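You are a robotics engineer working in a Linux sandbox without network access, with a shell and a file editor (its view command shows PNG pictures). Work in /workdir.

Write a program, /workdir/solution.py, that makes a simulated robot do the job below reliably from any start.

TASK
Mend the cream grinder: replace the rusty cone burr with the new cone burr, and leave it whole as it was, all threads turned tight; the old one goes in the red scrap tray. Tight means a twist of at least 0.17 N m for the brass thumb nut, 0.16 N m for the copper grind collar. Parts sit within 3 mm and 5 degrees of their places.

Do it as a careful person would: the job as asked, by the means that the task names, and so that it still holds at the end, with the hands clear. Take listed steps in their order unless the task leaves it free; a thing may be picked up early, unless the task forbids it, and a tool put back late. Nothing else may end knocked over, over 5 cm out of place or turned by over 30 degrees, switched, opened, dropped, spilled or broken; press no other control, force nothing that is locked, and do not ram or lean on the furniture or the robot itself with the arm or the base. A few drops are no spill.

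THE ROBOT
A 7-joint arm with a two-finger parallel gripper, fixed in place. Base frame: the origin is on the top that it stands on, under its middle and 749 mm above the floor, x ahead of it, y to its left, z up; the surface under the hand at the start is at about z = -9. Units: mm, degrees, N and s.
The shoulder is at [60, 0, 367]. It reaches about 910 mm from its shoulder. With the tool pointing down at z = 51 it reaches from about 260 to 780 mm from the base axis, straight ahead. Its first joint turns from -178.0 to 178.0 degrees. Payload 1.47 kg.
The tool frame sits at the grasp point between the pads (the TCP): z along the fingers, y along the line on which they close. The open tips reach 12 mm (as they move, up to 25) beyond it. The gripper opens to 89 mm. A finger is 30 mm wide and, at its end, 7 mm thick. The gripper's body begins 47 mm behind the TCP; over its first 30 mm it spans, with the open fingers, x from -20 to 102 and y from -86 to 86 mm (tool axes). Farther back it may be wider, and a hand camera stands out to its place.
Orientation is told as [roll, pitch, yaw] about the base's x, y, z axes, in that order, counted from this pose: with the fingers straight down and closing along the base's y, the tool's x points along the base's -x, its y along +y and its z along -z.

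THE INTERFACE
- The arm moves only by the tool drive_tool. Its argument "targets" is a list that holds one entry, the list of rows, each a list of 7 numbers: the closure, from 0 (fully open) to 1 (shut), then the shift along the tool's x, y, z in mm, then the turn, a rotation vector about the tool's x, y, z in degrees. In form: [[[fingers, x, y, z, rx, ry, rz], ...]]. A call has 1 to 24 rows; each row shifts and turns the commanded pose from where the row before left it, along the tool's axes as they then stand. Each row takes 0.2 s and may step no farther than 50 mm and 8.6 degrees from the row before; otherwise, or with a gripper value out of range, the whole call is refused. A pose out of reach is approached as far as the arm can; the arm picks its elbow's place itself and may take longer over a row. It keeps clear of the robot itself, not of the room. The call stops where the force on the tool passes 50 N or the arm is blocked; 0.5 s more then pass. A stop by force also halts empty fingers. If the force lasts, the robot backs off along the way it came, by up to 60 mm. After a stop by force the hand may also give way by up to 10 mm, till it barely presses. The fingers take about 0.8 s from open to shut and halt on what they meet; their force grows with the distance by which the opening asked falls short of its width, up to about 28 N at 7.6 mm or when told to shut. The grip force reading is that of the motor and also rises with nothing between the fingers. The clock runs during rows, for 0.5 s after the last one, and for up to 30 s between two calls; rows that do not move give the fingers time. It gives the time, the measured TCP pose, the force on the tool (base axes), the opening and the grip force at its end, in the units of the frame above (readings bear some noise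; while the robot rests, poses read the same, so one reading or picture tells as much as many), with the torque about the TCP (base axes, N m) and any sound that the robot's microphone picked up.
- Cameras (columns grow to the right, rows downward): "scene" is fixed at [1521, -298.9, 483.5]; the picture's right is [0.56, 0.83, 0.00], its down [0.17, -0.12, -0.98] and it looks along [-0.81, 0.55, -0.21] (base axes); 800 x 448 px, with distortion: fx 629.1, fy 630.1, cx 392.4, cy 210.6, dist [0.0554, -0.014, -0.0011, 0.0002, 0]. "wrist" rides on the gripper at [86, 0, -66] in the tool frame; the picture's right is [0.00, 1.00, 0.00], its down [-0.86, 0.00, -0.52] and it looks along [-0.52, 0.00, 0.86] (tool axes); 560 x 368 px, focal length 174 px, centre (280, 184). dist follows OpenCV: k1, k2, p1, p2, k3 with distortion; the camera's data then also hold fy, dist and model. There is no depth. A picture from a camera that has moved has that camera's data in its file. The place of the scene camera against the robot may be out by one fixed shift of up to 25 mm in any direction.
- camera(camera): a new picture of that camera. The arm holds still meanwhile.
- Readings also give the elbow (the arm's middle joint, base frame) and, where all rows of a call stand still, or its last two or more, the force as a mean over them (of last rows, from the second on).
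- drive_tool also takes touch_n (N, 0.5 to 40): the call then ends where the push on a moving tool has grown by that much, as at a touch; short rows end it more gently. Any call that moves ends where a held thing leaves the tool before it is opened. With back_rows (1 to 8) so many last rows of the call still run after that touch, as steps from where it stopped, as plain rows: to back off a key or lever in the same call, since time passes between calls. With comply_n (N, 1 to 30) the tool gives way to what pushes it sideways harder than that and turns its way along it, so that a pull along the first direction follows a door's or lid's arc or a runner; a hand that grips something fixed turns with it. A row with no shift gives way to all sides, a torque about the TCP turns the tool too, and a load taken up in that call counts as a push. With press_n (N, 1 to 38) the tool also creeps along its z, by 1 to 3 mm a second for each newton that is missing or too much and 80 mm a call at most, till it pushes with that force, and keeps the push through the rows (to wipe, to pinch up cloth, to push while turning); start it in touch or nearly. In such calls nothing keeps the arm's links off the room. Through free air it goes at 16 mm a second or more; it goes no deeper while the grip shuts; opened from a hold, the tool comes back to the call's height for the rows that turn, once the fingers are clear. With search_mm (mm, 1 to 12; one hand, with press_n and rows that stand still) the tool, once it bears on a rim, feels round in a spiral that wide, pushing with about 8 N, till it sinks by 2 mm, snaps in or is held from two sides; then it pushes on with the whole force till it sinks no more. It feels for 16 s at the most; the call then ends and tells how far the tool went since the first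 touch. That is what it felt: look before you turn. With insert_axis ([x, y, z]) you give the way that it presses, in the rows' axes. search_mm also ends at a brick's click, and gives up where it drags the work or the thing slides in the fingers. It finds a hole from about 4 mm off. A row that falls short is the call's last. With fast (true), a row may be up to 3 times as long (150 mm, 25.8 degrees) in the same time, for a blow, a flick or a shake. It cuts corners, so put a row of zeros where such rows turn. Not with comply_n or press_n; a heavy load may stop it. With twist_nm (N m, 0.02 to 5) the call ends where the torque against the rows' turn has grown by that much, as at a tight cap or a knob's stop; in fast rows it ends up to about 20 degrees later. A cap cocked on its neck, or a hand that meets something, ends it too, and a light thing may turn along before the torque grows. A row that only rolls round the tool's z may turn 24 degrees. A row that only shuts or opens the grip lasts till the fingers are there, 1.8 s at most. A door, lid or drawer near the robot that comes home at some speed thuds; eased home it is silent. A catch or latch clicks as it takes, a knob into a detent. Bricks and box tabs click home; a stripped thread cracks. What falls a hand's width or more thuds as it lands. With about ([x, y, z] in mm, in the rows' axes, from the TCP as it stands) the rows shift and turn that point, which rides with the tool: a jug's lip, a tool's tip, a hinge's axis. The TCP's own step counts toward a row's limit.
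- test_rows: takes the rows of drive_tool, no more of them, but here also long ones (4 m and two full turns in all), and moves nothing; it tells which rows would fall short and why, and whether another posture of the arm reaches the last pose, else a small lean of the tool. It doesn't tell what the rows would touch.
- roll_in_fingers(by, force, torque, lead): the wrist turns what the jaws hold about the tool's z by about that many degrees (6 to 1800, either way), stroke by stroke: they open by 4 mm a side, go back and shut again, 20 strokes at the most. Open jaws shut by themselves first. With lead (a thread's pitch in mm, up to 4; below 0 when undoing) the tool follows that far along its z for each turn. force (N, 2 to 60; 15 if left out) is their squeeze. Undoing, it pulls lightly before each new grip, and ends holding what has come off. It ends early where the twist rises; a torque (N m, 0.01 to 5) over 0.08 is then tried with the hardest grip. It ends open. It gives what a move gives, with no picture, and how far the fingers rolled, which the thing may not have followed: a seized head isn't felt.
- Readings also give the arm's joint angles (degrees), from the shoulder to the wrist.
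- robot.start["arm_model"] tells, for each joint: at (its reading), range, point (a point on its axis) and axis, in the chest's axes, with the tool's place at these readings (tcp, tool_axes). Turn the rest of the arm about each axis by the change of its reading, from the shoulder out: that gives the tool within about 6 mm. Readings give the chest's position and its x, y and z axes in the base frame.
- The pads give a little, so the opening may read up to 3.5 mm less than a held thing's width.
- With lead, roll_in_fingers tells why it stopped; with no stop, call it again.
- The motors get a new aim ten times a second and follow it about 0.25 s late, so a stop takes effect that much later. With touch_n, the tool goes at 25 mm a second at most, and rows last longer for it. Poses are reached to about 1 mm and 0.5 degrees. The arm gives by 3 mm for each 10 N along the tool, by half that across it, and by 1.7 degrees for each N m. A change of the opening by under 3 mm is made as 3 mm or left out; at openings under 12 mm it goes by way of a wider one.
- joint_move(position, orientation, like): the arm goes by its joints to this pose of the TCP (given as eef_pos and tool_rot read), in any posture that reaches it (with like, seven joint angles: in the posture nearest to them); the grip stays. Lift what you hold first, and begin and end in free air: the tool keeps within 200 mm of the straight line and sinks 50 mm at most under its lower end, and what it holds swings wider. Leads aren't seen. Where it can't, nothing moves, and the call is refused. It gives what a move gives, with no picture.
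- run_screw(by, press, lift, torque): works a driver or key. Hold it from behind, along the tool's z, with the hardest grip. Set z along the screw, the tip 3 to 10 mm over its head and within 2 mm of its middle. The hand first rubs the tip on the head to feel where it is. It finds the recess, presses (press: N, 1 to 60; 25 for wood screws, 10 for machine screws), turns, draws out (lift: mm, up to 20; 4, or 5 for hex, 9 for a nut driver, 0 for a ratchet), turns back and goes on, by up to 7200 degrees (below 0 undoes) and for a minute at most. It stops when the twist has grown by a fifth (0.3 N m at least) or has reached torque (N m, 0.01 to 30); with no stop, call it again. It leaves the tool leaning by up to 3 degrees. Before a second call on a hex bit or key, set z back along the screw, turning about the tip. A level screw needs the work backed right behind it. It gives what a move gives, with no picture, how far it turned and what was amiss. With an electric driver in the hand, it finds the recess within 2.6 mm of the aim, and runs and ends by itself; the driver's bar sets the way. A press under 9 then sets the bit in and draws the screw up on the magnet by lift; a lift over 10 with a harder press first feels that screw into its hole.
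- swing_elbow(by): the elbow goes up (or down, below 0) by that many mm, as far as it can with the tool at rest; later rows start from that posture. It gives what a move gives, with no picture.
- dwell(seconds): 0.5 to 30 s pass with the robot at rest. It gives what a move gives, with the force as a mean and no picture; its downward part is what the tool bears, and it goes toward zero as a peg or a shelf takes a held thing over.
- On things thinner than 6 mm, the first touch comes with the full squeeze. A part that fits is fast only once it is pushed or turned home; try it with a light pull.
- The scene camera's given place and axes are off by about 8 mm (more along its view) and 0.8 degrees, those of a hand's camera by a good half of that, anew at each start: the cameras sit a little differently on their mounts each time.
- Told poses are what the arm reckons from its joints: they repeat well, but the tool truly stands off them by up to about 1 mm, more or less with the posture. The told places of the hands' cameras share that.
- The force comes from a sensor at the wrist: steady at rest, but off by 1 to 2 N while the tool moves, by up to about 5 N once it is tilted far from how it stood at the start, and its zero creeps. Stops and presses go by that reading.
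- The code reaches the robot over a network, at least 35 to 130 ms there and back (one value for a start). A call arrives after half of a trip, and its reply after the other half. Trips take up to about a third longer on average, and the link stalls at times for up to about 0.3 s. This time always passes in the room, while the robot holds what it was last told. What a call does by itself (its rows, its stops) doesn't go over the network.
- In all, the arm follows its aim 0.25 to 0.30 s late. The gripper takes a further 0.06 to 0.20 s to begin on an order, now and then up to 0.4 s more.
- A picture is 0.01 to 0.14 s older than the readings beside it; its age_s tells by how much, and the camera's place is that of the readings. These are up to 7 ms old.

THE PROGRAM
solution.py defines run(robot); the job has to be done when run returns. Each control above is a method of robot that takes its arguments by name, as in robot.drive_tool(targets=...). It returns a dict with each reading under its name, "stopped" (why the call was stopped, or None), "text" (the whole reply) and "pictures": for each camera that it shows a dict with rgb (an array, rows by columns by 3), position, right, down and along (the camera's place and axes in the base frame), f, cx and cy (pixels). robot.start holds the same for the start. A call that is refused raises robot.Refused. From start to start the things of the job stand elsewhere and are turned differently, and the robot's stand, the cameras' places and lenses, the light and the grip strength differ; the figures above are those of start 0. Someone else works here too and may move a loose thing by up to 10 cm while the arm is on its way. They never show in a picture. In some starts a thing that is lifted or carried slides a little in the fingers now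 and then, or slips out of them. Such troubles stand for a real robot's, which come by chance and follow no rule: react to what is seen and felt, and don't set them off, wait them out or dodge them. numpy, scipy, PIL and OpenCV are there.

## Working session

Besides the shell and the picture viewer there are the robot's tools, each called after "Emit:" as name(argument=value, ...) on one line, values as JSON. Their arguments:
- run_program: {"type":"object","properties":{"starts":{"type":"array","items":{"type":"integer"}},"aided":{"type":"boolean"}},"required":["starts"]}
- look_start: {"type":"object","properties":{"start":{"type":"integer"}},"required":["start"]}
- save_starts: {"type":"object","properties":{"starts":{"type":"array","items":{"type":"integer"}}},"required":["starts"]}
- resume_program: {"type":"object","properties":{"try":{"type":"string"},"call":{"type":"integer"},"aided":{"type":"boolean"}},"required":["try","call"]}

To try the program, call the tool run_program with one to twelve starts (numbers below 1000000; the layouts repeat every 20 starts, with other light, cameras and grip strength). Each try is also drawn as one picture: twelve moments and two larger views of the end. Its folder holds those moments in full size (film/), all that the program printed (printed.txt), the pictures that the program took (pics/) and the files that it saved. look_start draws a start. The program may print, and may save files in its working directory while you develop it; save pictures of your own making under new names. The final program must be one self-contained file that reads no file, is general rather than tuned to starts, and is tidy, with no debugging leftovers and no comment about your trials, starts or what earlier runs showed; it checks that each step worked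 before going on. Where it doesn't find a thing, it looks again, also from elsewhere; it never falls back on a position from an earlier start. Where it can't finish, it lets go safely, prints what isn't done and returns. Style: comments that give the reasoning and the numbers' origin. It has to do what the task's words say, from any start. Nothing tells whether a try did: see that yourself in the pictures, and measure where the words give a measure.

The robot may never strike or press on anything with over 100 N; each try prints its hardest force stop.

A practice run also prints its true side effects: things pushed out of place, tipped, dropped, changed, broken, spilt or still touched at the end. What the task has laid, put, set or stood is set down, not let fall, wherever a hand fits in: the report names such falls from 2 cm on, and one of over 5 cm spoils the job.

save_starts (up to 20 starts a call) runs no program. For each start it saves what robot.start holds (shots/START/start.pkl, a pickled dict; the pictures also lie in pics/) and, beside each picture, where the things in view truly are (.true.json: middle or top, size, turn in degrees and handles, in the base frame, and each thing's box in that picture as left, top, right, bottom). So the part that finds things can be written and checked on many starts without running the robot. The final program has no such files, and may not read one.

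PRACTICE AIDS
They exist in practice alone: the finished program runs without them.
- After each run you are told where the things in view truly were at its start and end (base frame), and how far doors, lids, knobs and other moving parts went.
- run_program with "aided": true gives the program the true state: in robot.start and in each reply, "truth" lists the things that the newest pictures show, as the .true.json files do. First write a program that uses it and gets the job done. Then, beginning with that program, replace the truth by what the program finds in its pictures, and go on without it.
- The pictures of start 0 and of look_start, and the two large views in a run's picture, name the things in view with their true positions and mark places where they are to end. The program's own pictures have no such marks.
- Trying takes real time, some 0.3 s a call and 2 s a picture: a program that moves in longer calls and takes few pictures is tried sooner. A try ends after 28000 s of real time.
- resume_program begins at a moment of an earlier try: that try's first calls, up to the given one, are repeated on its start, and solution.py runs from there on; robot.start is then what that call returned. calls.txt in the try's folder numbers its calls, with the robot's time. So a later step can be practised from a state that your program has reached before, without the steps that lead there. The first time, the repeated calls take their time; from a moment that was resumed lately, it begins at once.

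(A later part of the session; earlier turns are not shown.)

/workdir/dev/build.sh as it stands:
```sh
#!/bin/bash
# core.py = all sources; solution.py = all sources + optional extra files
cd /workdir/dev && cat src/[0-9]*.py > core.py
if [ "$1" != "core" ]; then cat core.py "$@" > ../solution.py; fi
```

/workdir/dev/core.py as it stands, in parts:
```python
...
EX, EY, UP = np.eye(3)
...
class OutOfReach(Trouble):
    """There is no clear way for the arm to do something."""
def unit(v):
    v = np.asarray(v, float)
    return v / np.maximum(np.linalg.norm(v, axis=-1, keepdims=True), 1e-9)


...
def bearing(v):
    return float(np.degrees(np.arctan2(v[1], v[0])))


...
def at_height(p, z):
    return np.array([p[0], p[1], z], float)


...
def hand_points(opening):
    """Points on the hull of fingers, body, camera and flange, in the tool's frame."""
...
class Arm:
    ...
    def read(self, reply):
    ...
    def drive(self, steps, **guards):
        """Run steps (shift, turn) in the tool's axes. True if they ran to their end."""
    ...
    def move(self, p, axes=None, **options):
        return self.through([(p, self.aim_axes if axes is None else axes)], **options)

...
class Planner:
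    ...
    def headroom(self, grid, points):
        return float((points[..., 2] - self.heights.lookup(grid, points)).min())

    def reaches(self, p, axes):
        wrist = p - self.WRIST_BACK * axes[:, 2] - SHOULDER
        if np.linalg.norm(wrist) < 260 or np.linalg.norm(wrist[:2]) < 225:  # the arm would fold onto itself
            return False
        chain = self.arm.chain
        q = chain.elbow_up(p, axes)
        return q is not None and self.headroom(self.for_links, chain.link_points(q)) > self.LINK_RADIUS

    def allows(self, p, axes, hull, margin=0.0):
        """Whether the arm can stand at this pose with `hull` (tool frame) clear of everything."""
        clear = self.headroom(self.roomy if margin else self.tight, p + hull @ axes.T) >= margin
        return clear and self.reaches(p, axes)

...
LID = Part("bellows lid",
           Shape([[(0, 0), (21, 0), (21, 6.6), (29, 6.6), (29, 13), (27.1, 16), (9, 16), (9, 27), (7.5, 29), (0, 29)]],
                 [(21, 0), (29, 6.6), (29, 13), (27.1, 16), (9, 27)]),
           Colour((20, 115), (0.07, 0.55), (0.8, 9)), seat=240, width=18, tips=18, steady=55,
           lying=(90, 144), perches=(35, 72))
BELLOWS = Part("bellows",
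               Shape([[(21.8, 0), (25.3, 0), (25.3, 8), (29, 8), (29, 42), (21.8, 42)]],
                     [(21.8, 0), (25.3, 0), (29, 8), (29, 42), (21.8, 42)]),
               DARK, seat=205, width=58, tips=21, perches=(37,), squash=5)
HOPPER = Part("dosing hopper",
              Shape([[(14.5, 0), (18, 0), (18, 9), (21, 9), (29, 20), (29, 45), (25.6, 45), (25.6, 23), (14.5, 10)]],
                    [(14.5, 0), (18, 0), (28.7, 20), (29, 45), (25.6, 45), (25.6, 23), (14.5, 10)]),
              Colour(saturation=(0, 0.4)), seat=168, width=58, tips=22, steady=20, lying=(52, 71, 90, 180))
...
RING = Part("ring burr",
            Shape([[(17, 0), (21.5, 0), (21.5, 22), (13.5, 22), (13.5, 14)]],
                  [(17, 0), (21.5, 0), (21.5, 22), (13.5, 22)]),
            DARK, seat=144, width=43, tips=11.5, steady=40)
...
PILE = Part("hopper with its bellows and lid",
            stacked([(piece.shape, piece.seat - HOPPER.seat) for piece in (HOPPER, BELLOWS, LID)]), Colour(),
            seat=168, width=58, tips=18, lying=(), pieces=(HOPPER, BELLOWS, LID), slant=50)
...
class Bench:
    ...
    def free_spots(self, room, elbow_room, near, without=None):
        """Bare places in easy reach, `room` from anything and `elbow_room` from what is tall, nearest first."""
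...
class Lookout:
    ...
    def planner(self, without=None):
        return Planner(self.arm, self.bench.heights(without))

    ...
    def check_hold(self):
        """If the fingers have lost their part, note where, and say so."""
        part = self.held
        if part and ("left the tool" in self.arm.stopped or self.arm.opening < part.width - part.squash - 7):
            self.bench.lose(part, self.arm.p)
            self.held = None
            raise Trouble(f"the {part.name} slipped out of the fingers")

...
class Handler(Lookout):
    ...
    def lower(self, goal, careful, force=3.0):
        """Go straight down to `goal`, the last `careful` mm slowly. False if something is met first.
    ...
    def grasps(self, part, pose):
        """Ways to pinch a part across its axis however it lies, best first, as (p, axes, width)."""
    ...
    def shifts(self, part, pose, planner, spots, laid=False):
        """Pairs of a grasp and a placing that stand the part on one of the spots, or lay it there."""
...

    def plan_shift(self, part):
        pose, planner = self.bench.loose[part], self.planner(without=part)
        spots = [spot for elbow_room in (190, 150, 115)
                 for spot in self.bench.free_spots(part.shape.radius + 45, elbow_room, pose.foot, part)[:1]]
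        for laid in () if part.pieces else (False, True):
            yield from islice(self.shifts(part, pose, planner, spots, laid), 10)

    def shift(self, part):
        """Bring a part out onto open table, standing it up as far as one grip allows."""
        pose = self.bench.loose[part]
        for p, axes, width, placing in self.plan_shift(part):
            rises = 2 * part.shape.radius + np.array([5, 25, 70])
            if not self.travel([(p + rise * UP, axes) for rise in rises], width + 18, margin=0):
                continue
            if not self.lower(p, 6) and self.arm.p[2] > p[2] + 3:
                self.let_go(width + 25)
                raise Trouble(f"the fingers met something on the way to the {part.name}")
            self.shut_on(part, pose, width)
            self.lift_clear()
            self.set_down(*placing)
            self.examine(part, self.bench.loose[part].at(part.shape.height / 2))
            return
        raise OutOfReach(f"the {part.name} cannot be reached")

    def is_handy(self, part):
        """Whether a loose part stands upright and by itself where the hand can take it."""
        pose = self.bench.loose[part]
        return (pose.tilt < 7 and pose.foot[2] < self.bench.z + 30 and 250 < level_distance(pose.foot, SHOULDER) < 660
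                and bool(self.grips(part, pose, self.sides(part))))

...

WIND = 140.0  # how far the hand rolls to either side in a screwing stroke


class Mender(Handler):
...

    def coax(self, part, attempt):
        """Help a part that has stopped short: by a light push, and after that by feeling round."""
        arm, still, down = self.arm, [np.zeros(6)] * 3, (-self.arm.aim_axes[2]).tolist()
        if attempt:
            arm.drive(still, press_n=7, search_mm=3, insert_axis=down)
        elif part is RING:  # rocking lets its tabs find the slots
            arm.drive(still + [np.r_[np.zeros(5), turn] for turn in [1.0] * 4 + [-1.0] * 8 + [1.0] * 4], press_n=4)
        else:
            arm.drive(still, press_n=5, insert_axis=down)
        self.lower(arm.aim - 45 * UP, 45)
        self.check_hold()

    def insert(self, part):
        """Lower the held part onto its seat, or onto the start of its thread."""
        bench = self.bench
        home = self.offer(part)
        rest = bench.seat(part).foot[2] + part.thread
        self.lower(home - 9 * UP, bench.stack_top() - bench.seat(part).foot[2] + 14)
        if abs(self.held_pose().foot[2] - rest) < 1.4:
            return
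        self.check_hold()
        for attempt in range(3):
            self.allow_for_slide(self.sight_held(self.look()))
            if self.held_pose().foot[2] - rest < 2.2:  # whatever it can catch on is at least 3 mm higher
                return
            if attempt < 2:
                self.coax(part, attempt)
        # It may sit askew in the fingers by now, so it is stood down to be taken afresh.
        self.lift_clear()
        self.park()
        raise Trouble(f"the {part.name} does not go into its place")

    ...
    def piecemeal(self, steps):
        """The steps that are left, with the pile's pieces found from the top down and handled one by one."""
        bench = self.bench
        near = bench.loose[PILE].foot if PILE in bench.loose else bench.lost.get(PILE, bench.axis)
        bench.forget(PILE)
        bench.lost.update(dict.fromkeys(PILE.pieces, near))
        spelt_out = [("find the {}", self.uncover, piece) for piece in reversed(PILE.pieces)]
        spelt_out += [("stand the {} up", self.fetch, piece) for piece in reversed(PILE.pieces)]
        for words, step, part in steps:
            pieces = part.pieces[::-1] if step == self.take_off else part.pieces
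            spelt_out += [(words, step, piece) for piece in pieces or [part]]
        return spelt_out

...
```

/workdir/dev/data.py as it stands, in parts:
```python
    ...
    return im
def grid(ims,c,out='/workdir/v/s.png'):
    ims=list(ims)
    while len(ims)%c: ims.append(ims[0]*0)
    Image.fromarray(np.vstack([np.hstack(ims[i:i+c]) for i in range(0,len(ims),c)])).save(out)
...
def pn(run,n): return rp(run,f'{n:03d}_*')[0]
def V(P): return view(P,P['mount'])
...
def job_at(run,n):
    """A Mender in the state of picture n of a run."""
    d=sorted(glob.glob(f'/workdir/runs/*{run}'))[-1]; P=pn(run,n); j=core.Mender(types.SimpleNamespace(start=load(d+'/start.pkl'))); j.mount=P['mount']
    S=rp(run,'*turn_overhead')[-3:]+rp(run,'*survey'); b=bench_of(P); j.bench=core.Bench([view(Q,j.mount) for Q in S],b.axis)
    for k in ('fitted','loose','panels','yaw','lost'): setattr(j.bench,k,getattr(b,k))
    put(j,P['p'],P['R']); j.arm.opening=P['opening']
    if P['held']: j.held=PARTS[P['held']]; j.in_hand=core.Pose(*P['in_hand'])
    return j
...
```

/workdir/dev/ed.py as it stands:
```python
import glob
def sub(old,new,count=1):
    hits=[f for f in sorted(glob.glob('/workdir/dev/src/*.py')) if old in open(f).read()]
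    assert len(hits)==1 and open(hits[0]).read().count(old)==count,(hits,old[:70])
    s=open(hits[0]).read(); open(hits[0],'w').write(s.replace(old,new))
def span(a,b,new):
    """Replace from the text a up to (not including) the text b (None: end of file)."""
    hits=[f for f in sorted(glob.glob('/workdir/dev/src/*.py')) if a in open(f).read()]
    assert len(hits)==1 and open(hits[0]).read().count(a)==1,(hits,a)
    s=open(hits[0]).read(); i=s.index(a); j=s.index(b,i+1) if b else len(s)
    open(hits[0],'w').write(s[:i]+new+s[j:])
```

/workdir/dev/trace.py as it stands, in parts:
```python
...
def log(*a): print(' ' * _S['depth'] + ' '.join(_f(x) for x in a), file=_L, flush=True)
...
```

```bash
cd /workdir/dev; grep -n '^>\|!!' ../runs/043_start53/log.txt | sed -n 10,30p; grep -B14 -m1 'lid cannot be reached' ../runs/043_start53/log.txt | cut -c1-150 | grep 'pic\|resting'; python3 - <<'E'
from data import *
from core import *
import re
L=open('/workdir/runs/043_start53/log.txt').read(); n=int(re.findall(r'pic (\d+)',L[:L.index('lid cannot be reached')])[-1])
j=job_at('043_start53',n)
for k,v in j.bench.loose.items(): print(k.name,v.foot,v.tilt,bearing(v.axis))
for part in (LID,BELLOWS,HOPPER):
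    pose=j.bench.loose[part]; pl=j.planner(without=part); g=j.grasps(part,pose)
    clear=[pl.headroom(pl.tight,p-1.5*UP+np.vstack([hand_points(w+18),hand_points(w+8)])@a.T)>=0 for p,a,w in g]; reach=[pl.reaches(p,a) for p,a,w in g]
    print(part.name,len(g),sum(clear),sum(reach),sum(np.array(clear)&reach), j.is_handy(part), next(j.plan_shift(part),None) is not None)
v=V(pn('043_start53',n)); Image.fromarray(v.rgb.astype(np.uint8)).save('/workdir/v/s.png')
E
```

```text
113:  !!find Trouble('the hopper with its bellows and lid is nowhere to be seen')
114:>piecemeal ((take off the {}, take_off, pile), (take off the {}, take_off, collar), (take off the {}, take_off, ring), (take off the {}, take_off, nut) ..11)
115:>uncover lid
204:>uncover bellows
373: !!find Trouble('the bellows is nowhere to be seen')
374:>uncover bellows
545: !!find Trouble('the bellows is nowhere to be seen')
546:>uncover bellows
635:>uncover hopper
655:>fetch lid
659:  !!shift OutOfReach('the bellows lid cannot be reached')
660:>fetch lid
685:  !!shift OutOfReach('the bellows lid cannot be reached')
686:>fetch lid
705:  !!shift OutOfReach('the bellows lid cannot be reached')
706:>fetch lid
728:  !!shift OutOfReach('the bellows lid cannot be reached')
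729:>withdraw
   #672 pic 192 examine
   #675 pic 193 examine
   #678 pic 194 examine
   =resting_places hopper -> ((0.45, P([409.5 -101.8 -6.8] t6.8@124)), (0.35, P([409.5 -100.9 -8.8] t3.9@159)), (0.32, P([415.1 -104.9 -4.0] t22.7@140
new cone burr [ 310.63 -297.96    2.26] 0.5052714000229325 -4.604987373239286
bellows lid [236.98  92.09  -9.29] 1.007441085605005 -1.3650389204872526
bellows [222.99  82.94   6.6 ] 34.03538390616342 -148.2639848009361
bellows lid 3839 0 1627 0 False False
bellows 2604 616 674 335 False TrueTraceback (most recent call last):
  File "<stdin>", line 8, in <module>
KeyError: Part(name='dosing hopper', shape=<core.Shape object at 0x7f99b83ca850>, colour=Colour(hue=(-180, 180), saturation=(0, 0.4), brightness=(0, 99)), seat=168, width=58, tips=22, steady=20, lying=(52, 71, 90, 180), perches=(), squash=0.0, pitch=0.0, thread=0.0, tight=0.0, pieces=(), slant=0.0)
```

View /workdir/v/s.png

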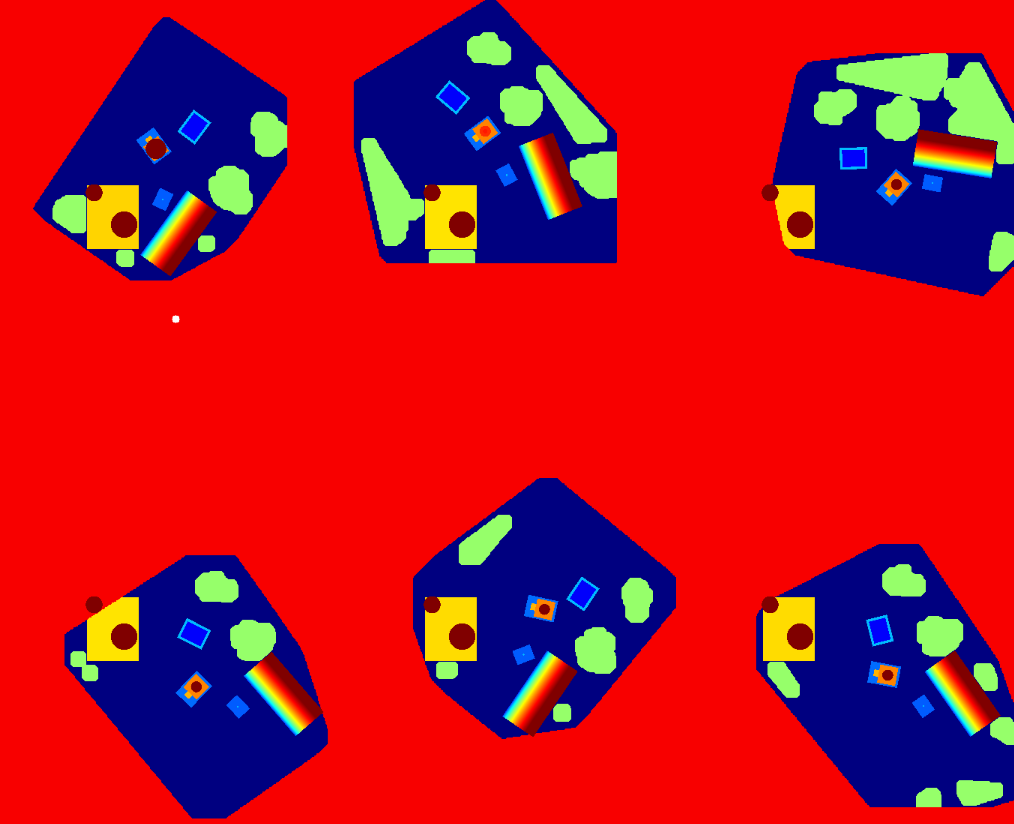

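```bash
cd /workdir/dev; python3 - <<'E'
from ed import *
sub('''        spelt_out += [("stand the {} up", self.fetch, piece) for piece in reversed(PILE.pieces)]
''','')
span('''    def plan_shift(self, part):''','''            rises = 2 * part.shape.radius''','''    def plan_shift(self, wanted):
        """Ways to move a part, and after those, ways to move the parts that lie against it."""
        bench = self.bench
        gaps = {part: np.linalg.norm(pose.foot - bench.loose[wanted].foot) for part, pose in bench.loose.items()}
        for part in sorted((part for part in gaps if gaps[part] < 100), key=gaps.get):
            pose, planner = bench.loose[part], self.planner(without=part)
            spots = [spot for elbow_room in (190, 150, 115)
                     for spot in bench.free_spots(part.shape.radius + 45, elbow_room, pose.foot, part)[:1]]
            for laid in () if part.pieces else (False, True):
                for shift in islice(self.shifts(part, pose, planner, spots, laid), 10):
                    yield part, pose, *shift

    def shift(self, wanted):
        """Bring a part out onto open table, standing it up as far as one grip allows."""
        for part, pose, p, axes, width, placing in self.plan_shift(wanted):
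''')
sub('''        raise OutOfReach(f"the {part.name} cannot be reached")''','''        raise OutOfReach(f"the {wanted.name} cannot be reached")''')
span('''    def coax(self, part, attempt):''','''    def insert(''','''    def coax(self, part, attempt):
        """Help a part that has stopped short: by light pushes, and after those by feeling round."""
        arm, still, down = self.arm, [np.zeros(6)] * 4, (-self.arm.aim_axes[2]).tolist()
        if attempt == COAXINGS - 1:
            arm.drive(still, press_n=7, search_mm=3, insert_axis=down)
        elif part is RING and attempt != 1:  # rocking lets its tabs find the slots
            arm.drive(still + [np.r_[np.zeros(5), turn] for turn in [1.0] * 4 + [-1.0] * 8 + [1.0] * 4], press_n=4)
        else:  # a chamfer pushes the part toward the middle, and the hand goes with that
            idle = arm.force
            arm.drive(still, press_n=5 + attempt, insert_axis=down)
            aside = at_height(arm.force - idle, 0)
            arm.move(arm.aim + 1.5 * UP + unit(aside) * (np.linalg.norm(aside) > 1))
        self.lower(arm.aim - 45 * UP, 45)
        self.check_hold()

''')
sub('''        for attempt in range(3):
            self.allow_for_slide''','''        for attempt in range(COAXINGS + 1):
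            self.allow_for_slide''')
sub("            if attempt < 2:\n","            if attempt < COAXINGS:\n")
sub('''in a screwing stroke
''','''in a screwing stroke
COAXINGS = 4  # how often a part that sticks is helped before it is taken out again
''')
E
cat x_pile.py; ./build.sh trace.py x_pile.py
```

```text
def _mend(self):
    self.survey()
    try:
        for i in range(8):
            self.take_off(PILE); self.fit(PILE)
    except Trouble as e:
        print(i, e); self.arm.drive([np.zeros(6)]*5); self.look(); self.robot.camera(camera='scene'); print(self.arm.p, self.arm.opening, [(k, v['centre'], v['tilt']) for k, v in _S['truth'].items() if k in ('bellows','bellows lid','dosing hopper')])
    return []
Mender.mend = _mend
```

Emit:
run_program(starts=[76,50,59], aided=true)

```text
start 76: the program ran to its end; ended at 562 s after 308 calls; force stops 0; side effects: none; picture: runs/044_start76/film.png
truly, at the start (base frame, mm): cream grinder middle [213.0, 432.0, 88.0], turned -97.0 degrees; new cone burr middle [307.0, 267.0, 24.0], turned 39.0 degrees; dosing hopper middle [232.0, 430.0, 188.0], turned -97.0 degrees; bellows middle [232.0, 430.0, 224.0], turned -97.0 degrees; bellows lid middle [232.0, 430.0, 252.0], turned -97.0 degrees; copper grind collar middle [232.0, 430.0, 158.0], turned -97.0 degrees; red scrap tray top [179.0, 718.0, 1.0], turned -89.0 degrees; spare part card middle [289.0, 249.0, 9.0], turned -72.0 degrees
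truly, at the end (base frame, mm): cream grinder middle [213.0, 432.0, 88.0], turned -97.0 degrees; new cone burr middle [307.0, 267.0, 24.0], turned 39.0 degrees; dosing hopper middle [232.0, 430.0, 188.0], turned -177.0 degrees; bellows middle [231.0, 430.0, 224.0], turned -177.0 degrees; bellows lid middle [231.0, 430.0, 252.0], turned -177.0 degrees; copper grind collar middle [232.0, 430.0, 158.0], turned -97.0 degrees; red scrap tray top [179.0, 718.0, 1.0], turned -89.0 degrees; spare part card middle [289.0, 249.0, 9.0], turned -72.0 degrees; red scrap tray middle [179.0, 718.0, 10.0], turned -89.0 degrees; red t-shirt middle [532.0, 509.0, 19.0], its own corners (two of the hem, then the upper outer ends) [[485.0, 481.0, 0.0], [536.0, 516.0, -1.0], [571.0, 451.0, -2.0], [477.0, 619.0, -1.0]], the middle of its top edge [574.0, 549.0, -1.0], 22% lying open
truly, parts that move: brown cake box front wall turns from 90 (shut) to 0 (open) degrees: -0 at the start, -0 to -0 on the way, -0 at the end; brown cake box wall top turns from 90 (shut) to 0 (open) degrees: -0 at the start, -0 to -0 on the way, -0 at the end; brown cake box inner wall turns from 90 (shut) to 0 (open) degrees: 0 at the start, 0 to 0 on the way, 0 at the end; brown cake box back wall turns from 90 (shut) to 0 (open) degrees: -0 at the start, -0 to -0 on the way, -0 at the end; brown cake box right side turns from 90 (shut) to 0 (open) degrees: 0 at the start, 0 to 0 on the way, 0 at the end; brown cake box right back ear turns from 90 (shut) to 0 (open) degrees: 0 at the start, 0 to 0 on the way, 0 at the end; brown cake box right front ear turns from 90 (shut) to 0 (open) degrees: -0 at the start, -0 to -0 on the way, -0 at the end
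The grinder is mended.

start 50: the program ran to its end; ended at 322 s after 182 calls; force stops 0; side effects: none; picture: runs/044_start50/film.png
truly, at the start (base frame, mm): cream grinder middle [465.0, 227.0, 86.0], turned -38.0 degrees; new cone burr middle [741.0, 162.0, 8.0], turned 13.0 degrees; dosing hopper middle [477.0, 242.0, 186.0], turned -38.0 degrees; bellows middle [477.0, 242.0, 222.0], turned -38.0 degrees; bellows lid middle [477.0, 242.0, 250.0], turned -38.0 degrees; copper grind collar middle [477.0, 242.0, 155.0], turned -38.0 degrees; red scrap tray top [278.0, 260.0, -1.0], turned -23.0 degrees
truly, at the end (base frame, mm): cream grinder middle [465.0, 227.0, 86.0], turned -38.0 degrees; new cone burr middle [741.0, 162.0, 8.0], turned 13.0 degrees; dosing hopper middle [453.0, 97.0, 22.0], turned -159.0 degrees; bellows middle [513.0, 104.0, 16.0], turned -53.0 degrees; bellows lid middle [599.0, 129.0, 10.0], turned -58.0 degrees; brass thumb nut middle [477.0, 242.0, 174.0], turned -38.0 degrees; copper grind collar middle [477.0, 242.0, 155.0], turned -38.0 degrees; red scrap tray top [278.0, 260.0, -1.0], turned -23.0 degrees; spare part card middle [721.0, 239.0, 7.0], turned -7.0 degrees; red scrap tray middle [278.0, 260.0, 8.0], turned -23.0 degrees; grinder leaflet middle [879.0, 425.0, 128.0], turned -1.0 degrees; red t-shirt middle [505.0, 529.0, 17.0], its own corners (two of the hem, then the upper outer ends) [[522.0, 477.0, -2.0], [500.0, 534.0, -3.0], [571.0, 554.0, -4.0], [386.0, 500.0, -3.0]], the middle of its top edge [476.0, 579.0, -3.0], 22% lying open
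4 the hopper with its bellows and lid is nowhere to be seen
[603.3 144.3 181. ] 88.7 [('dosing hopper', [453.0, 97.0, 22.0], 71), ('bellows', [513.0, 104.0, 16.0], 0), ('bellows lid', [599.0, 129.0, 10.0], 0)]
The grinder is mended.

start 59: the program ran to its end; ended at 468 s after 275 calls; force stops 0; side effects: none; picture: runs/044_start59/film.png
truly, at the start (base frame, mm): cream grinder middle [412.0, 292.0, 90.0], turned 43.0 degrees; new cone burr middle [550.0, 528.0, 11.0], turned -141.0 degrees; dosing hopper middle [399.0, 306.0, 190.0], turned 43.0 degrees; bellows middle [399.0, 306.0, 225.0], turned 43.0 degrees; bellows lid middle [399.0, 306.0, 254.0], turned 43.0 degrees; copper grind collar middle [399.0, 306.0, 159.0], turned 43.0 degrees; red scrap tray top [199.0, 463.0, 3.0], turned 17.0 degrees
truly, at the end (base frame, mm): cream grinder middle [412.0, 292.0, 90.0], turned 43.0 degrees; new cone burr middle [550.0, 528.0, 11.0], turned -141.0 degrees; dosing hopper middle [399.0, 305.0, 190.0], turned 43.0 degrees; bellows middle [399.0, 305.0, 225.0], turned 43.0 degrees; bellows lid middle [399.0, 305.0, 254.0], turned 43.0 degrees; copper grind collar middle [399.0, 306.0, 159.0], turned 43.0 degrees; red scrap tray top [199.0, 463.0, 3.0], turned 17.0 degrees; red scrap tray middle [199.0, 463.0, 12.0], turned 17.0 degrees; spare part card middle [622.0, 463.0, 11.0], turned -5.0 degrees
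The grinder is mended.
```

```bash
cd /workdir/runs; for r in 044_*; do echo $r $(grep '>coax\|>insert' $r/log.txt | sed 's/ *>insert pile/|/; s/ *>coax pile//' | tr -d '\n'); done; grep -B42 -m1 '!!' 044_start50/log.txt | grep -v ' pic ' | cut -c1-230 | head -34; grep -A12 -m1 '>coax pile 0' 044_start76/log.txt | cut -c1-220
```

```text
044_start50 ||||
044_start59 ||||||||
044_start76 || 0 1|| 0|| 0||
  >find pile
 >over_grinder pile
  #151 t259 2r d[-4.9 0.4 5.3] rz-0 | [485.2 223.3 297.6] H(109.9 l47.0,17.1) F [1.4 -0.2 -2.4] T0.15 o82.4    
   =fit_upright -> (P([478.0 241.8 137.7] t0.0@0), 0.47) 
  =sight_grinder True [478.0 241.9 -4.3] 322.00
 >grip pile P([478.0 241.9 163.7] t0.0@0)
  #153 t264 20r d[-74.3 -0.1 62.3] rz0 touch_n=6 | [485.1 223.2 200.3] H(109.9 l47.0,17.1) F [1.7 -0.3 -2.2] T0.19 o82.4    
  #154 t266 4r d[-3.7 -0.3 3.3] rz0 touch_n=5 | [485.2 223.2 195.6] H(109.9 l47.0,17.1) F [1.4 0.0 -2.3] T0.17 o82.4    
   #155 t268 4r d[0.0 0.0 0.0] rz0 | [485.0 223.2 195.8] H(110.0 l46.9,17.2) F [1.1 -0.1 -2.2] T0.17 o56.9    
  =shut_on P([-11.6 -0.0 35.8] t130.0@-0) None 27.60
 #156 t269 5r d[32.0 -0.0 -26.8] rz0 | [484.9 223.3 238.2] H(110.0 l46.9,17.2) F [1.7 -0.1 -3.6] T0.18 o56.9  true[478.0, 242.0, 228.0] tilt0  
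 >park
  #158 t274 20r d[-236.7 -48.7 -17.4] rz11 | [474.9 51.4 68.2] H(93.8 l50.0,3.1) F [1.9 -0.6 -0.5] T0.16 o57.2  heard: thud true[455.0, 99.0, 22.0] tilt71  q[-23, 36, 10, 124, 54, 54, -154]
  >set_down [600.5 110.2 27.6] H(93.6 l49.9,3.1)
   #161 t278 12r d[22.9 129.7 46.4] rz0 | [600.0 110.2 55.1] H(93.7 l49.9,3.1) F [0.8 0.2 -2.8] T0.10 o57.2  true[453.0, 97.0, 22.0] tilt71  q[-15, 51, 12, 98, 50, 54, -139]
   #162 t279 5r d[-17.5 0.2 14.7] rz0 touch_n=4.00 | [600.9 109.5 32.9] H(93.7 l49.9,3.1) F [1.2 -0.1 -2.9] T0.14 o57.2  true[453.0, 97.0, 22.0] tilt71  
   #163 t282 16r d[-18.7 -0.4 16.6] rz0 touch_n=3.00 | [600.7 109.5 21.2] H(93.8 l49.9,3.2) F [1.1 -0.6 -2.1] T0.17 o57.2 row 10: touch true[453.0, 97.0, 22.0] tilt71  
   #164 t284 4r d[0.0 0.0 0.0] rz0 | [600.8 109.5 21.2] H(93.7 l49.9,3.1) F [1.5 -0.3 -2.6] T0.18 o88.7    
   #165 t286 7r d[77.4 0.1 -64.9] rz0 | [600.9 110.0 122.0] H(93.8 l49.9,3.2) F [1.4 -0.1 -2.6] T0.17 o88.7    
>fit pile
 >make_handy pile
  >find pile
 >make_handy pile
  >find pile
 >take_loose pile
  #167 t287 2r d[5.4 0.1 -5.3] rz0 | [600.9 109.9 129.2] H(93.8 l49.9,3.2) F [1.5 0.1 -2.8] T0.17 o82.1    
  =fit_upright -> (P([601.7 134.5 -4.3] t0.0@0), 0.18) 
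 >make_handy pile
  >find pile
   >right_elbow [608.8 117.7 180.7] H(128.5 l0.0,-0.0)
    #169 t290 8r d[109.5 -151.0 -233.2] rz-1 | [451.2 84.0 395.2] H(93.9 l-0.1,-0.0) F [-0.2 0.2 -0.5] T0.01 o82.1    
    #170 t291 1r d[0.0 0.0 0.0] rz0 | [450.8 83.9 395.1] H(128.5 l-0.1,0.0) F [0.4 0.4 -0.1] T0.00 o82.1    
   #172 t294 7r d[-71.7 144.6 214.3] rz0 | [608.2 118.3 180.8] H(128.5 l-0.1,0.0) F [0.4 0.2 -0.2] T0.00 o88.7    
   #175 t298 16r d[1.3 -20.9 0.0] rz115 | [584.4 125.7 180.1] H(13.3 l-0.2,0.1) F [0.0 0.2 -0.6] T0.00 o88.7    
  >coax pile 0
   #83 t154 4r d[0.0 0.0 0.0] rz0 press_n=5 insert_axis=(-0.77, -0.00, 0.64) | [211.9 434.8 203.5] H(-12.0 l-10.3,-49.1) F [0.6 -2.7 3.1] T-0.04 o57.6  true[231.0, 431.0, 194.0] tilt0  
   #84 t154 1r d[1.4 0.9 -0.7] rz0 | [211.8 434.1 203.2] H(-11.9 l-10.2,-49.2) F [0.6 0.4 -0.5] T-0.01 o57.6  true[231.0, 430.0, 194.0] tilt0  
   #85 t155 24r d[-28.6 0.9 23.8] rz0 touch_n=3.00 | [211.9 433.7 202.2] H(-11.9 l-10.3,-49.2) F [0.8 0.4 -2.3] T-0.01 o57.6 row 2: touch true[231.0, 430.0, 193.0] tilt0  
  #86 pic 18 insert
  =sight_held P([-11.2 0.0 36.3] t129.9@-0) -0.00 (0.49, [-1.5 0.0 0.0])
  >coax pile 1
   #87 t157 4r d[0.0 0.0 0.0] rz0 press_n=6 insert_axis=(-0.77, -0.00, 0.64) | [211.9 434.0 197.5] H(-12.1 l-10.4,-49.4) F [1.3 -1.3 2.3] T0.04 o57.6  true[231.0, 430.0, 188.0] tilt0  
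   #88 t158 1r d[1.5 0.9 -0.6] rz0 | [212.0 433.8 197.6] H(-11.9 l-10.0,-49.4) F [1.3 0.2 3.7] T-0.06 o57.6  true[231.0, 430.0, 188.0] tilt0  
   #89 t160 24r d[-28.5 1.4 24.0] rz0 touch_n=3.00 | [211.9 433.7 197.4] H(-11.8 l-9.9,-49.4) F [0.2 -0.1 -0.1] T-0.01 o57.2 row 3: touch true[231.0, 430.0, 188.0] tilt0  
  #90 pic 19 insert
  =sight_held P([-11.2 0.0 36.3] t129.9@-0) 0.50 (0.49, [-1.0 0.5 -0.5])
 #91 t162 4r d[0.0 0.0 0.0] rz0 | [211.7 433.1 197.3] H(-11.7 l-10.0,-48.8) F [-0.5 0.2 -0.5] T-0.01 o81.6    
```

```bash
cd /workdir/dev; cat build.sh; wc -l src/*; cat src/00_head.py src/10_arm.py
```

```text
#!/bin/bash
# core.py = all sources; solution.py = all sources + optional extra files
cd /workdir/dev && cat src/[0-9]*.py > core.py
if [ "$1" != "core" ]; then cat core.py "$@" > ../solution.py; fi
    84 src/00_head.py
   350 src/10_arm.py
   315 src/20_vision.py
   408 src/30_things.py
   278 src/40_look.py
   246 src/50_handle.py
   363 src/60_job.py
  2044 total
"""Replace the cone burr of the cream grinder.

The grinder is a stack of round parts on one upright axis. They come off from
the top, are stood on bare table, and go back in the leaflet's order. Every
part is measured with the hand camera before it is gripped and again in the
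fingers, so a part that has been moved or has slipped is dealt with as it is.

Units are mm, degrees, N and N m. Sizes of parts and of the hand were measured
in pictures and by touch; all places and heights are found anew at run time.
"""
import copy
import re
from contextlib import suppress
from dataclasses import dataclass
from functools import cache, cached_property
from itertools import islice

import cv2
import numpy as np
from scipy import ndimage
from scipy.optimize import least_squares
from scipy.spatial.transform import Rotation

EX, EY, UP = np.eye(3)


class Trouble(Exception):
    """A step did not work out; the message says which."""


class OutOfReach(Trouble):
    """There is no clear way for the arm to do something."""


def unit(v):
    v = np.asarray(v, float)
    return v / np.maximum(np.linalg.norm(v, axis=-1, keepdims=True), 1e-9)


def rot(vector):
    """Matrix of a rotation vector given in degrees."""
    return cv2.Rodrigues(np.radians(np.asarray(vector, float)))[0]


def rotvec(matrix):
    return Rotation.from_matrix(matrix).as_rotvec(degrees=True)


def wrap(angle, period=360.0):
    return (angle + period / 2) % period - period / 2


def compass(angle):
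    """Level unit vector(s) at this angle from the base's x axis."""
    a = np.radians(angle)
    return np.stack([np.cos(a), np.sin(a), np.zeros_like(a)], -1)


def bearing(v):
    return float(np.degrees(np.arctan2(v[1], v[0])))


def angle_between(a, b):
    return float(np.degrees(np.arccos(np.clip(unit(a) @ unit(b), -1, 1))))


def swing(a, b):
    """Rotation vector of the shortest turn from direction a to direction b."""
    return unit(np.cross(a, b)) * angle_between(a, b)


def at_height(p, z):
    return np.array([p[0], p[1], z], float)


def level_distance(a, b):
    return np.linalg.norm(np.asarray(a)[..., :2] - np.asarray(b)[..., :2], axis=-1)


def lattice(*axes):
    """All combinations of the given coordinates, one to a row."""
    return np.stack(np.meshgrid(*axes, indexing="ij"), -1).reshape(-1, len(axes)).astype(float)


# ---------------------------------------------------------------- the arm

FINGERS_DOWN = np.diag([-1.0, 1.0, -1.0])
SHOULDER = np.array([60.0, 0.0, 367.0])
CAMERA = np.array([86.0, 0.0, -66.0])  # in the tool's frame
FULL_OPENING = 89.0
MAX_ROWS = 24
ROW_SHIFT, ROW_TURN, ROW_ROLL = 45.0, 8.4, 23.5  # just inside drive_tool's limits


def tip_reach(opening):
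    """How far the tips stand beyond the TCP: the fingers swing forward as they shut."""
    return float(np.interp(opening, [0, 20, 36, 58, 75, 89], [24.3, 25.3, 24.5, 21.6, 17.5, 12.2]))


def azimuth(p):
    return bearing(p - SHOULDER)


def hand(heading, lean=(0, 0, 0)):
    """Tool axes: fingers down with the camera on the side `heading`, then leant over."""
    return rot(lean) @ rot(UP * (heading + 180)) @ FINGERS_DOWN


def heading_and_lean(axes):
    lean = swing(-UP, axes[:, 2])
    return bearing(rot(-lean) @ axes[:, 0]), lean


def outward_lean(p, angle):
    """The lean that points the fingers away from the robot, which lengthens its reach."""
    return np.cross(compass(azimuth(p)), UP) * angle


@cache
def hand_points(opening):
    """Points on the hull of fingers, body, camera and flange, in the tool's frame."""
    tip, half = tip_reach(opening), opening / 2
    points = []
    for back, thick in ((0, 7), (11, 7), (13, 14), (28, 14), (44, 15), (56, 26), (70, 42), (95, 42)):
        across = [side * (half + t) for side in (-1, 1) for t in (0, thick / 2, thick)]
        points.append(lattice(np.linspace(-15, 15, 5), across, [tip - back]))
    for z, depth, width in ((-47, 20, 52), (-77, 22, 58), (-105, 34, 55), (-130, 38, 45)):
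        points.append(lattice([-depth, 0, depth], np.linspace(-width, width, 7), [z]))
    points.append(lattice([68, 86, 104], [-18, 0, 18], [-46, -66, -88]))
    points += [45 * compass(np.arange(0, 360, 30)) + UP * z for z in (-155, -190, -225, -260)]
    return np.vstack(points)


class Kinematics:
    """The arm's chain, to foresee its reach and where its links will be."""

    def __init__(self, model, chest):
        self.zero = np.array(model["at"])
        self.low, self.high = np.array(model["range"]).T
        self.points = np.array(model["point"]) + chest
        self.axes = np.array(model["axis"])
        self.tcp = np.array(model["tcp"]) + chest
        self.tool = np.array(model["tool_axes"]).T

    def forward(self, q):
        turn, shift = np.eye(3), np.zeros(3)
        points, axes = [], []
        for point, axis, change in zip(self.points, self.axes, q - self.zero):
            points.append(turn @ point + shift)
            axes.append(turn @ axis)
            turn = turn @ rot(axis * change)
            shift = points[-1] - turn @ point
        return turn @ self.tcp + shift, turn @ self.tool, np.array(points), np.array(axes)

    def solve(self, p, axes, q):
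        """Joint angles near q that reach the pose with a little to spare, or None."""
        spare = np.array([3, 3, 3, 3, 3, 3, 4.0])
        # The elbow is straight at about 23 degrees, and is not to come near that.
        low = np.maximum(self.low + spare, [-999, -999, -999, 33, -999, -999, -999])
        for _ in range(30):
            now, now_axes, points, joint_axes = self.forward(q)
            error = np.r_[(p - now) / 300, np.radians(rotvec(axes @ now_axes.T))]
            if np.linalg.norm(error) < 0.006:
                return q
            jacobian = np.vstack([np.cross(joint_axes, now - points).T / 300, joint_axes.T])
            step = jacobian.T @ np.linalg.solve(jacobian @ jacobian.T + 1e-3 * np.eye(6), error)
            step = np.degrees(step) / max(1, np.abs(step).max() / 0.5)
            q = np.clip(q + step, low, self.high - spare)
        return None

    def elbow_up(self, p, axes):
        """The plain posture for a pose: elbow up, in the plane through shoulder and wrist."""
        toward = azimuth(p - 250 * axes[:, 2])
        roll = np.clip(wrap(toward - heading_and_lean(axes)[0]), -165, 165)
        return self.solve(p, axes, np.array([toward, 25, 0, 105, 0, 60, roll], float))

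    def link_points(self, q):
        """Points along the middle of the upper arm and of the forearm, which widens toward the wrist."""
        joints, axes = self.forward(q)[2:]
        forearm = [np.linspace(joints[3], joints[5] + aside * axes[5], 12) for aside in (-60, 0, 60)]
        return np.vstack([np.linspace(joints[1], joints[3], 5)[3:], *forearm])


class Arm:
    """Moves given as poses in the base frame, on top of drive_tool's relative rows."""

    def __init__(self, robot):
        self.robot = robot
        self.read(robot.start)
        self.chain = Kinematics(robot.start["arm_model"], robot.start["chest position"])
        self.aim, self.aim_axes = self.p, self.axes  # the commanded pose
        self.closure = float(np.clip(1 - self.opening / FULL_OPENING, 0, 1))

    def read(self, reply):
        self.p = np.array(reply["eef_pos"], float)
        self.axes = Rotation.from_euler("xyz", reply["tool_rot"], degrees=True).as_matrix() @ FINGERS_DOWN
        self.q = np.array(reply["joint angles"], float)
        self.force = np.array(reply.get("mean force", reply["ft_force"]), float)
        self.twist = reply["torque"][2]
        self.opening = reply["opening"]
        self.squeeze = reply["gripper_force"]
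        self.stopped = reply["stopped"] or ("out of reach" if "out of reach" in reply.get("text", "") else "")

    def order(self, control, **arguments):
        try:
            self.read(control(**arguments))
        except self.robot.Refused as refusal:
            raise Trouble(f"a move was refused ({refusal})") from refusal

    def drive(self, steps, **guards):
        """Run steps (shift, turn) in the tool's axes. True if they ran to their end."""
        for first in range(0, len(steps), MAX_ROWS):
            batch = np.array(steps[first:first + MAX_ROWS], float)
            rows = [[self.closure, *step] for step in batch.tolist()]
            self.order(self.robot.drive_tool, targets=[rows], **guards)
            self.follow_aim(batch)
            if self.stopped:
                return False
        return True

    def follow_aim(self, steps):
        """Keep track of the commanded pose, from which the next rows will start."""
        halted = re.search(r"row (\d+)", self.stopped)
        last = int(halted.group(1)) if halted else None
        for number, step in enumerate(steps[:last], 1):
            shift, share = self.aim_axes @ step[:3], 1.0
            if number == last:
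                share = (self.p - self.aim) @ shift / max(shift @ shift, 1e-6)
            self.aim = self.aim + share * shift
            self.aim_axes = self.aim_axes @ rot(np.clip(share, 0, 1) * step[3:])
        reset = self.stopped and "row's line" not in self.stopped
        if reset or np.linalg.norm(self.aim - self.p) > 10:
            self.aim, self.aim_axes = self.p, self.axes

    def is_at(self, p, axes):
        return np.linalg.norm(self.p - p) < 4 and np.linalg.norm(rotvec(self.axes @ axes.T)) < 2.5

    def settle(self):
        """In free air the tool is at its aim, give or take half a millimetre of scatter."""
        gap = self.p - self.aim
        self.aim = self.aim + gap * (1.0 if np.linalg.norm(gap) > 1.6 else 0.35)
        gap = rotvec(self.axes @ self.aim_axes.T)
        self.aim_axes = rot(gap * (1.0 if np.linalg.norm(gap) > 0.9 else 0.25)) @ self.aim_axes

    def through(self, poses, pace=ROW_SHIFT, rest=0, **guards):
        """Go straight from pose to pose, `pace` mm a row, then stand for `rest` rows."""
        steps, p, axes = [], self.aim, self.aim_axes
        for goal, goal_axes in poses:
            shift, turn = goal - p, rotvec(axes.T @ goal_axes)
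            count = int(max(np.linalg.norm(shift) / pace, np.linalg.norm(turn) / ROW_TURN)) + 1
            for _ in range(count):
                steps.append(np.r_[axes.T @ shift, turn] / count)
                axes = axes @ rot(turn / count)
            p = goal
        return self.drive(steps + [np.zeros(6)] * rest, **guards)

    def can_follow(self, poses):
        """Ask the robot whether its joints, as they now stand, allow a way through these poses."""
        poses = [(self.aim, self.aim_axes), *poses[::-(len(poses) // MAX_ROWS + 1)][::-1]]
        rows = [np.r_[self.closure, (goal - p) @ axes, rotvec(axes.T @ goal_axes)].tolist()
                for (p, axes), (goal, goal_axes) in zip(poses, poses[1:])]
        try:
            return not self.robot.test_rows(targets=[rows])["text"].startswith("would fall short")
        except self.robot.Refused:
            return False

    def move(self, p, axes=None, **options):
        return self.through([(p, self.aim_axes if axes is None else axes)], **options)

    def roll(self, angle, pitch=0.0, sink=0.0, pace=ROW_ROLL, rest=0, **guards):
        """Turn about the tool's z (clockwise from above is positive), following a thread of this pitch."""
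        count = int(abs(angle) / pace) + 1
        step = np.array([0, 0, pitch / 360, 0, 0, 1]) * angle / count
        first = [np.array([0, 0, sink, 0, 0, 0])] if sink else []
        return self.drive(first + [step] * count + [np.zeros(6)] * rest, **guards)

    @property
    def heading(self):
        return heading_and_lean(self.aim_axes)[0]

    @property
    def wound(self):
        """How far the hand is rolled clockwise from the middle of the last joint's range."""
        return wrap(azimuth(self.aim) - self.heading - self.q[6]) + self.q[6]

    def set_opening(self, opening):
        """Have the fingers go to this opening during the next move."""
        self.closure = float(np.clip(1 - opening / FULL_OPENING, 0, 1))

    def fingers(self, opening):
        self.set_opening(opening)
        return self.drive([np.zeros(6)] * 4)  # the extra rows allow for a gripper that starts late

    def swing_to(self, p, axes):
        """Go by the joints into the plain posture. The tool sags on the way: use it high up."""
        posture = self.chain.elbow_up(p, axes)
        if posture is None:
            raise Trouble("a pose is out of the arm's reach")
        angles = Rotation.from_matrix(axes @ FINGERS_DOWN).as_euler("xyz", degrees=True)
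        self.order(self.robot.joint_move, position=p.tolist(), orientation=angles.tolist(), like=posture.tolist())
        self.aim, self.aim_axes = p, axes
        self.settle()


class HeightMap:
    """The top of whatever stands on the table, on a grid about the robot."""

    CELL, HALF = 4.0, 1200.0

    def __init__(self, table):
        ticks = np.arange(-self.HALF, self.HALF, self.CELL)
        self.x, self.y = np.meshgrid(ticks, ticks)
        self.top = np.full(self.x.shape, table, np.float32)

    def local(self, centre, yaw):
        """The cells' coordinates in a frame at `centre`, turned by `yaw`."""
        (c, s, _), dx, dy = compass(yaw), self.x - centre[0], self.y - centre[1]
        return c * dx + s * dy, c * dy - s * dx

    def add(self, cells, top):
        self.top = np.where(cells, np.maximum(self.top, top), self.top).astype(np.float32)

    def add_box(self, centre, yaw, size, top):
        u, v = self.local(centre, yaw)
        self.add((abs(u) < size[0] / 2) & (abs(v) < size[1] / 2), top)

    def add_post(self, centre, radius, top):
        self.add(np.hypot(self.x - centre[0], self.y - centre[1]) < radius, top)

    def widened(self, by):
        size = 2 * int(round(by / self.CELL)) + 1
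        return cv2.dilate(self.top, cv2.getStructuringElement(cv2.MORPH_ELLIPSE, (size, size)))

    def lookup(self, grid, points):
        cells = np.rint((points[..., :2] + self.HALF) / self.CELL).astype(int).clip(0, len(grid) - 1)
        return grid[cells[..., 1], cells[..., 0]]


class Planner:
    """Checks poses and finds ways for the hand and the arm's links over a height map."""

    LINK_RADIUS = 52.0
    WRIST_BACK = 247.0  # from the TCP back to the wrist's middle

    def __init__(self, arm, heights):
        self.arm, self.heights = arm, heights
        self.tight = heights.widened(4)
        self.roomy = heights.widened(16)
        # On the table only the robot's column and mast are taller than this, and it avoids those by itself.
        self.for_links = np.minimum(heights.widened(40), 270)

    def headroom(self, grid, points):
        return float((points[..., 2] - self.heights.lookup(grid, points)).min())

    def reaches(self, p, axes):
        wrist = p - self.WRIST_BACK * axes[:, 2] - SHOULDER
        if np.linalg.norm(wrist) < 260 or np.linalg.norm(wrist[:2]) < 225:  # the arm would fold onto itself
            return False
        chain = self.arm.chain
        q = chain.elbow_up(p, axes)
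        return q is not None and self.headroom(self.for_links, chain.link_points(q)) > self.LINK_RADIUS

    def allows(self, p, axes, hull, margin=0.0):
        """Whether the arm can stand at this pose with `hull` (tool frame) clear of everything."""
        clear = self.headroom(self.roomy if margin else self.tight, p + hull @ axes.T) >= margin
        return clear and self.reaches(p, axes)

    def within_reach(self, p, axes):
        """The point p, drawn in or pushed out as far as the wrist needs at that height."""
        wrist = p - self.WRIST_BACK * axes[:, 2] - SHOULDER
        out = np.hypot(wrist[0], wrist[1])
        # Upper arm and forearm span 640 mm; the wrist's own offset adds or takes the rest.
        farthest = np.sqrt(max(640.0 ** 2 - wrist[2] ** 2, 0)) + 50 * -axes[2, 2]
        return p + at_height(wrist, 0) / out * (np.clip(out, 270, farthest) - out)

    def arch(self, goal, goal_axes, height):
        """Poses up to `height`, round the shoulder to above the goal, and down to it."""
        start, start_axes = self.arm.aim, self.arm.aim_axes
        ends = []
        for p, axes in ((start, start_axes), (goal, goal_axes)):
            heading, lean = heading_and_lean(axes)
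            top = self.within_reach(at_height(p, height), axes) if height > p[2] + 1 else p
            # The last joint cannot pass the side that faces the robot, so the
            # heading is counted from the outward direction and never wrapped.
            toward = azimuth(top - self.WRIST_BACK * axes[:, 2])
            roll = wrap(heading - toward)
            if not ends:
                roll = wrap(roll + self.arm.q[6]) - self.arm.q[6]
            # The lean turns along with the heading, so that what is held at a slant stays upright.
            lean = rot(-UP * heading) @ lean
            ends.append(np.r_[azimuth(top), level_distance(top, SHOULDER), top[2], toward + roll, lean])
        change = ends[1] - ends[0]
        length = np.linalg.norm([np.radians(change[0]) * max(ends[0][1], ends[1][1]), *change[1:3]])
        count = int(max(length / ROW_SHIFT, 1.05 * np.linalg.norm(change[3:]) / ROW_TURN)) + 2
        poses = [(at_height(SHOULDER + s[1] * compass(s[0]), s[2]), hand(s[3], rot(UP * s[3]) @ s[4:]))
                 for s in np.linspace(*ends, count)]
        if np.linalg.norm(poses[0][0] - start) < 1:
            poses = poses[1:]
        if np.linalg.norm(poses[-1][0] - goal) > 1e-3:
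            poses.append((goal, goal_axes))
        return poses

    def passable(self, poses, hull, berth):
        start, goal = self.arm.aim, poses[-1][0]
        p, checks = start, []
        for next_p, axes in poses:
            count = int(np.linalg.norm(next_p - p) / 20) + 2
            checks += [(between, axes) for between in np.linspace(p, next_p, count)[1:]]
            p = next_p
        first, last = start + hull @ self.arm.aim_axes.T, goal + hull @ poses[-1][1].T
        # Near its ends and straight above them, a way may be as tight as the ends themselves are.
        least = min(0, self.headroom(self.tight, first), self.headroom(self.tight, last)) - 0.1
        for p, axes in checks:
            points = p + hull @ axes.T
            if any(abs(points - end).max() < 45 or level_distance(points, end).max() < 3 for end in (first, last)):
                if self.headroom(self.tight, points) < least:
                    return False
            elif self.headroom(self.roomy, points) < berth:
                return False
        return all(self.reaches(p, axes) for p, axes in checks[2::3])

    def route(self, goal, goal_axes, hull, berth=14.0):
        """The lowest way to a pose that passes `berth` above everything, or None."""
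        lowest = min(self.arm.aim[2], goal[2])
        if level_distance(self.arm.aim, goal) > 100:
            # Low things may have been moved since they were seen, so long ways pass over them all.
            lowest = max(lowest, self.heights.top.min() + 52 - (hull @ goal_axes.T)[:, 2].min())
        for height in np.arange(lowest, 480, 30):
            poses = self.arch(goal, goal_axes, height)
            if self.passable(poses, hull, berth):
                return poses
        return None
```

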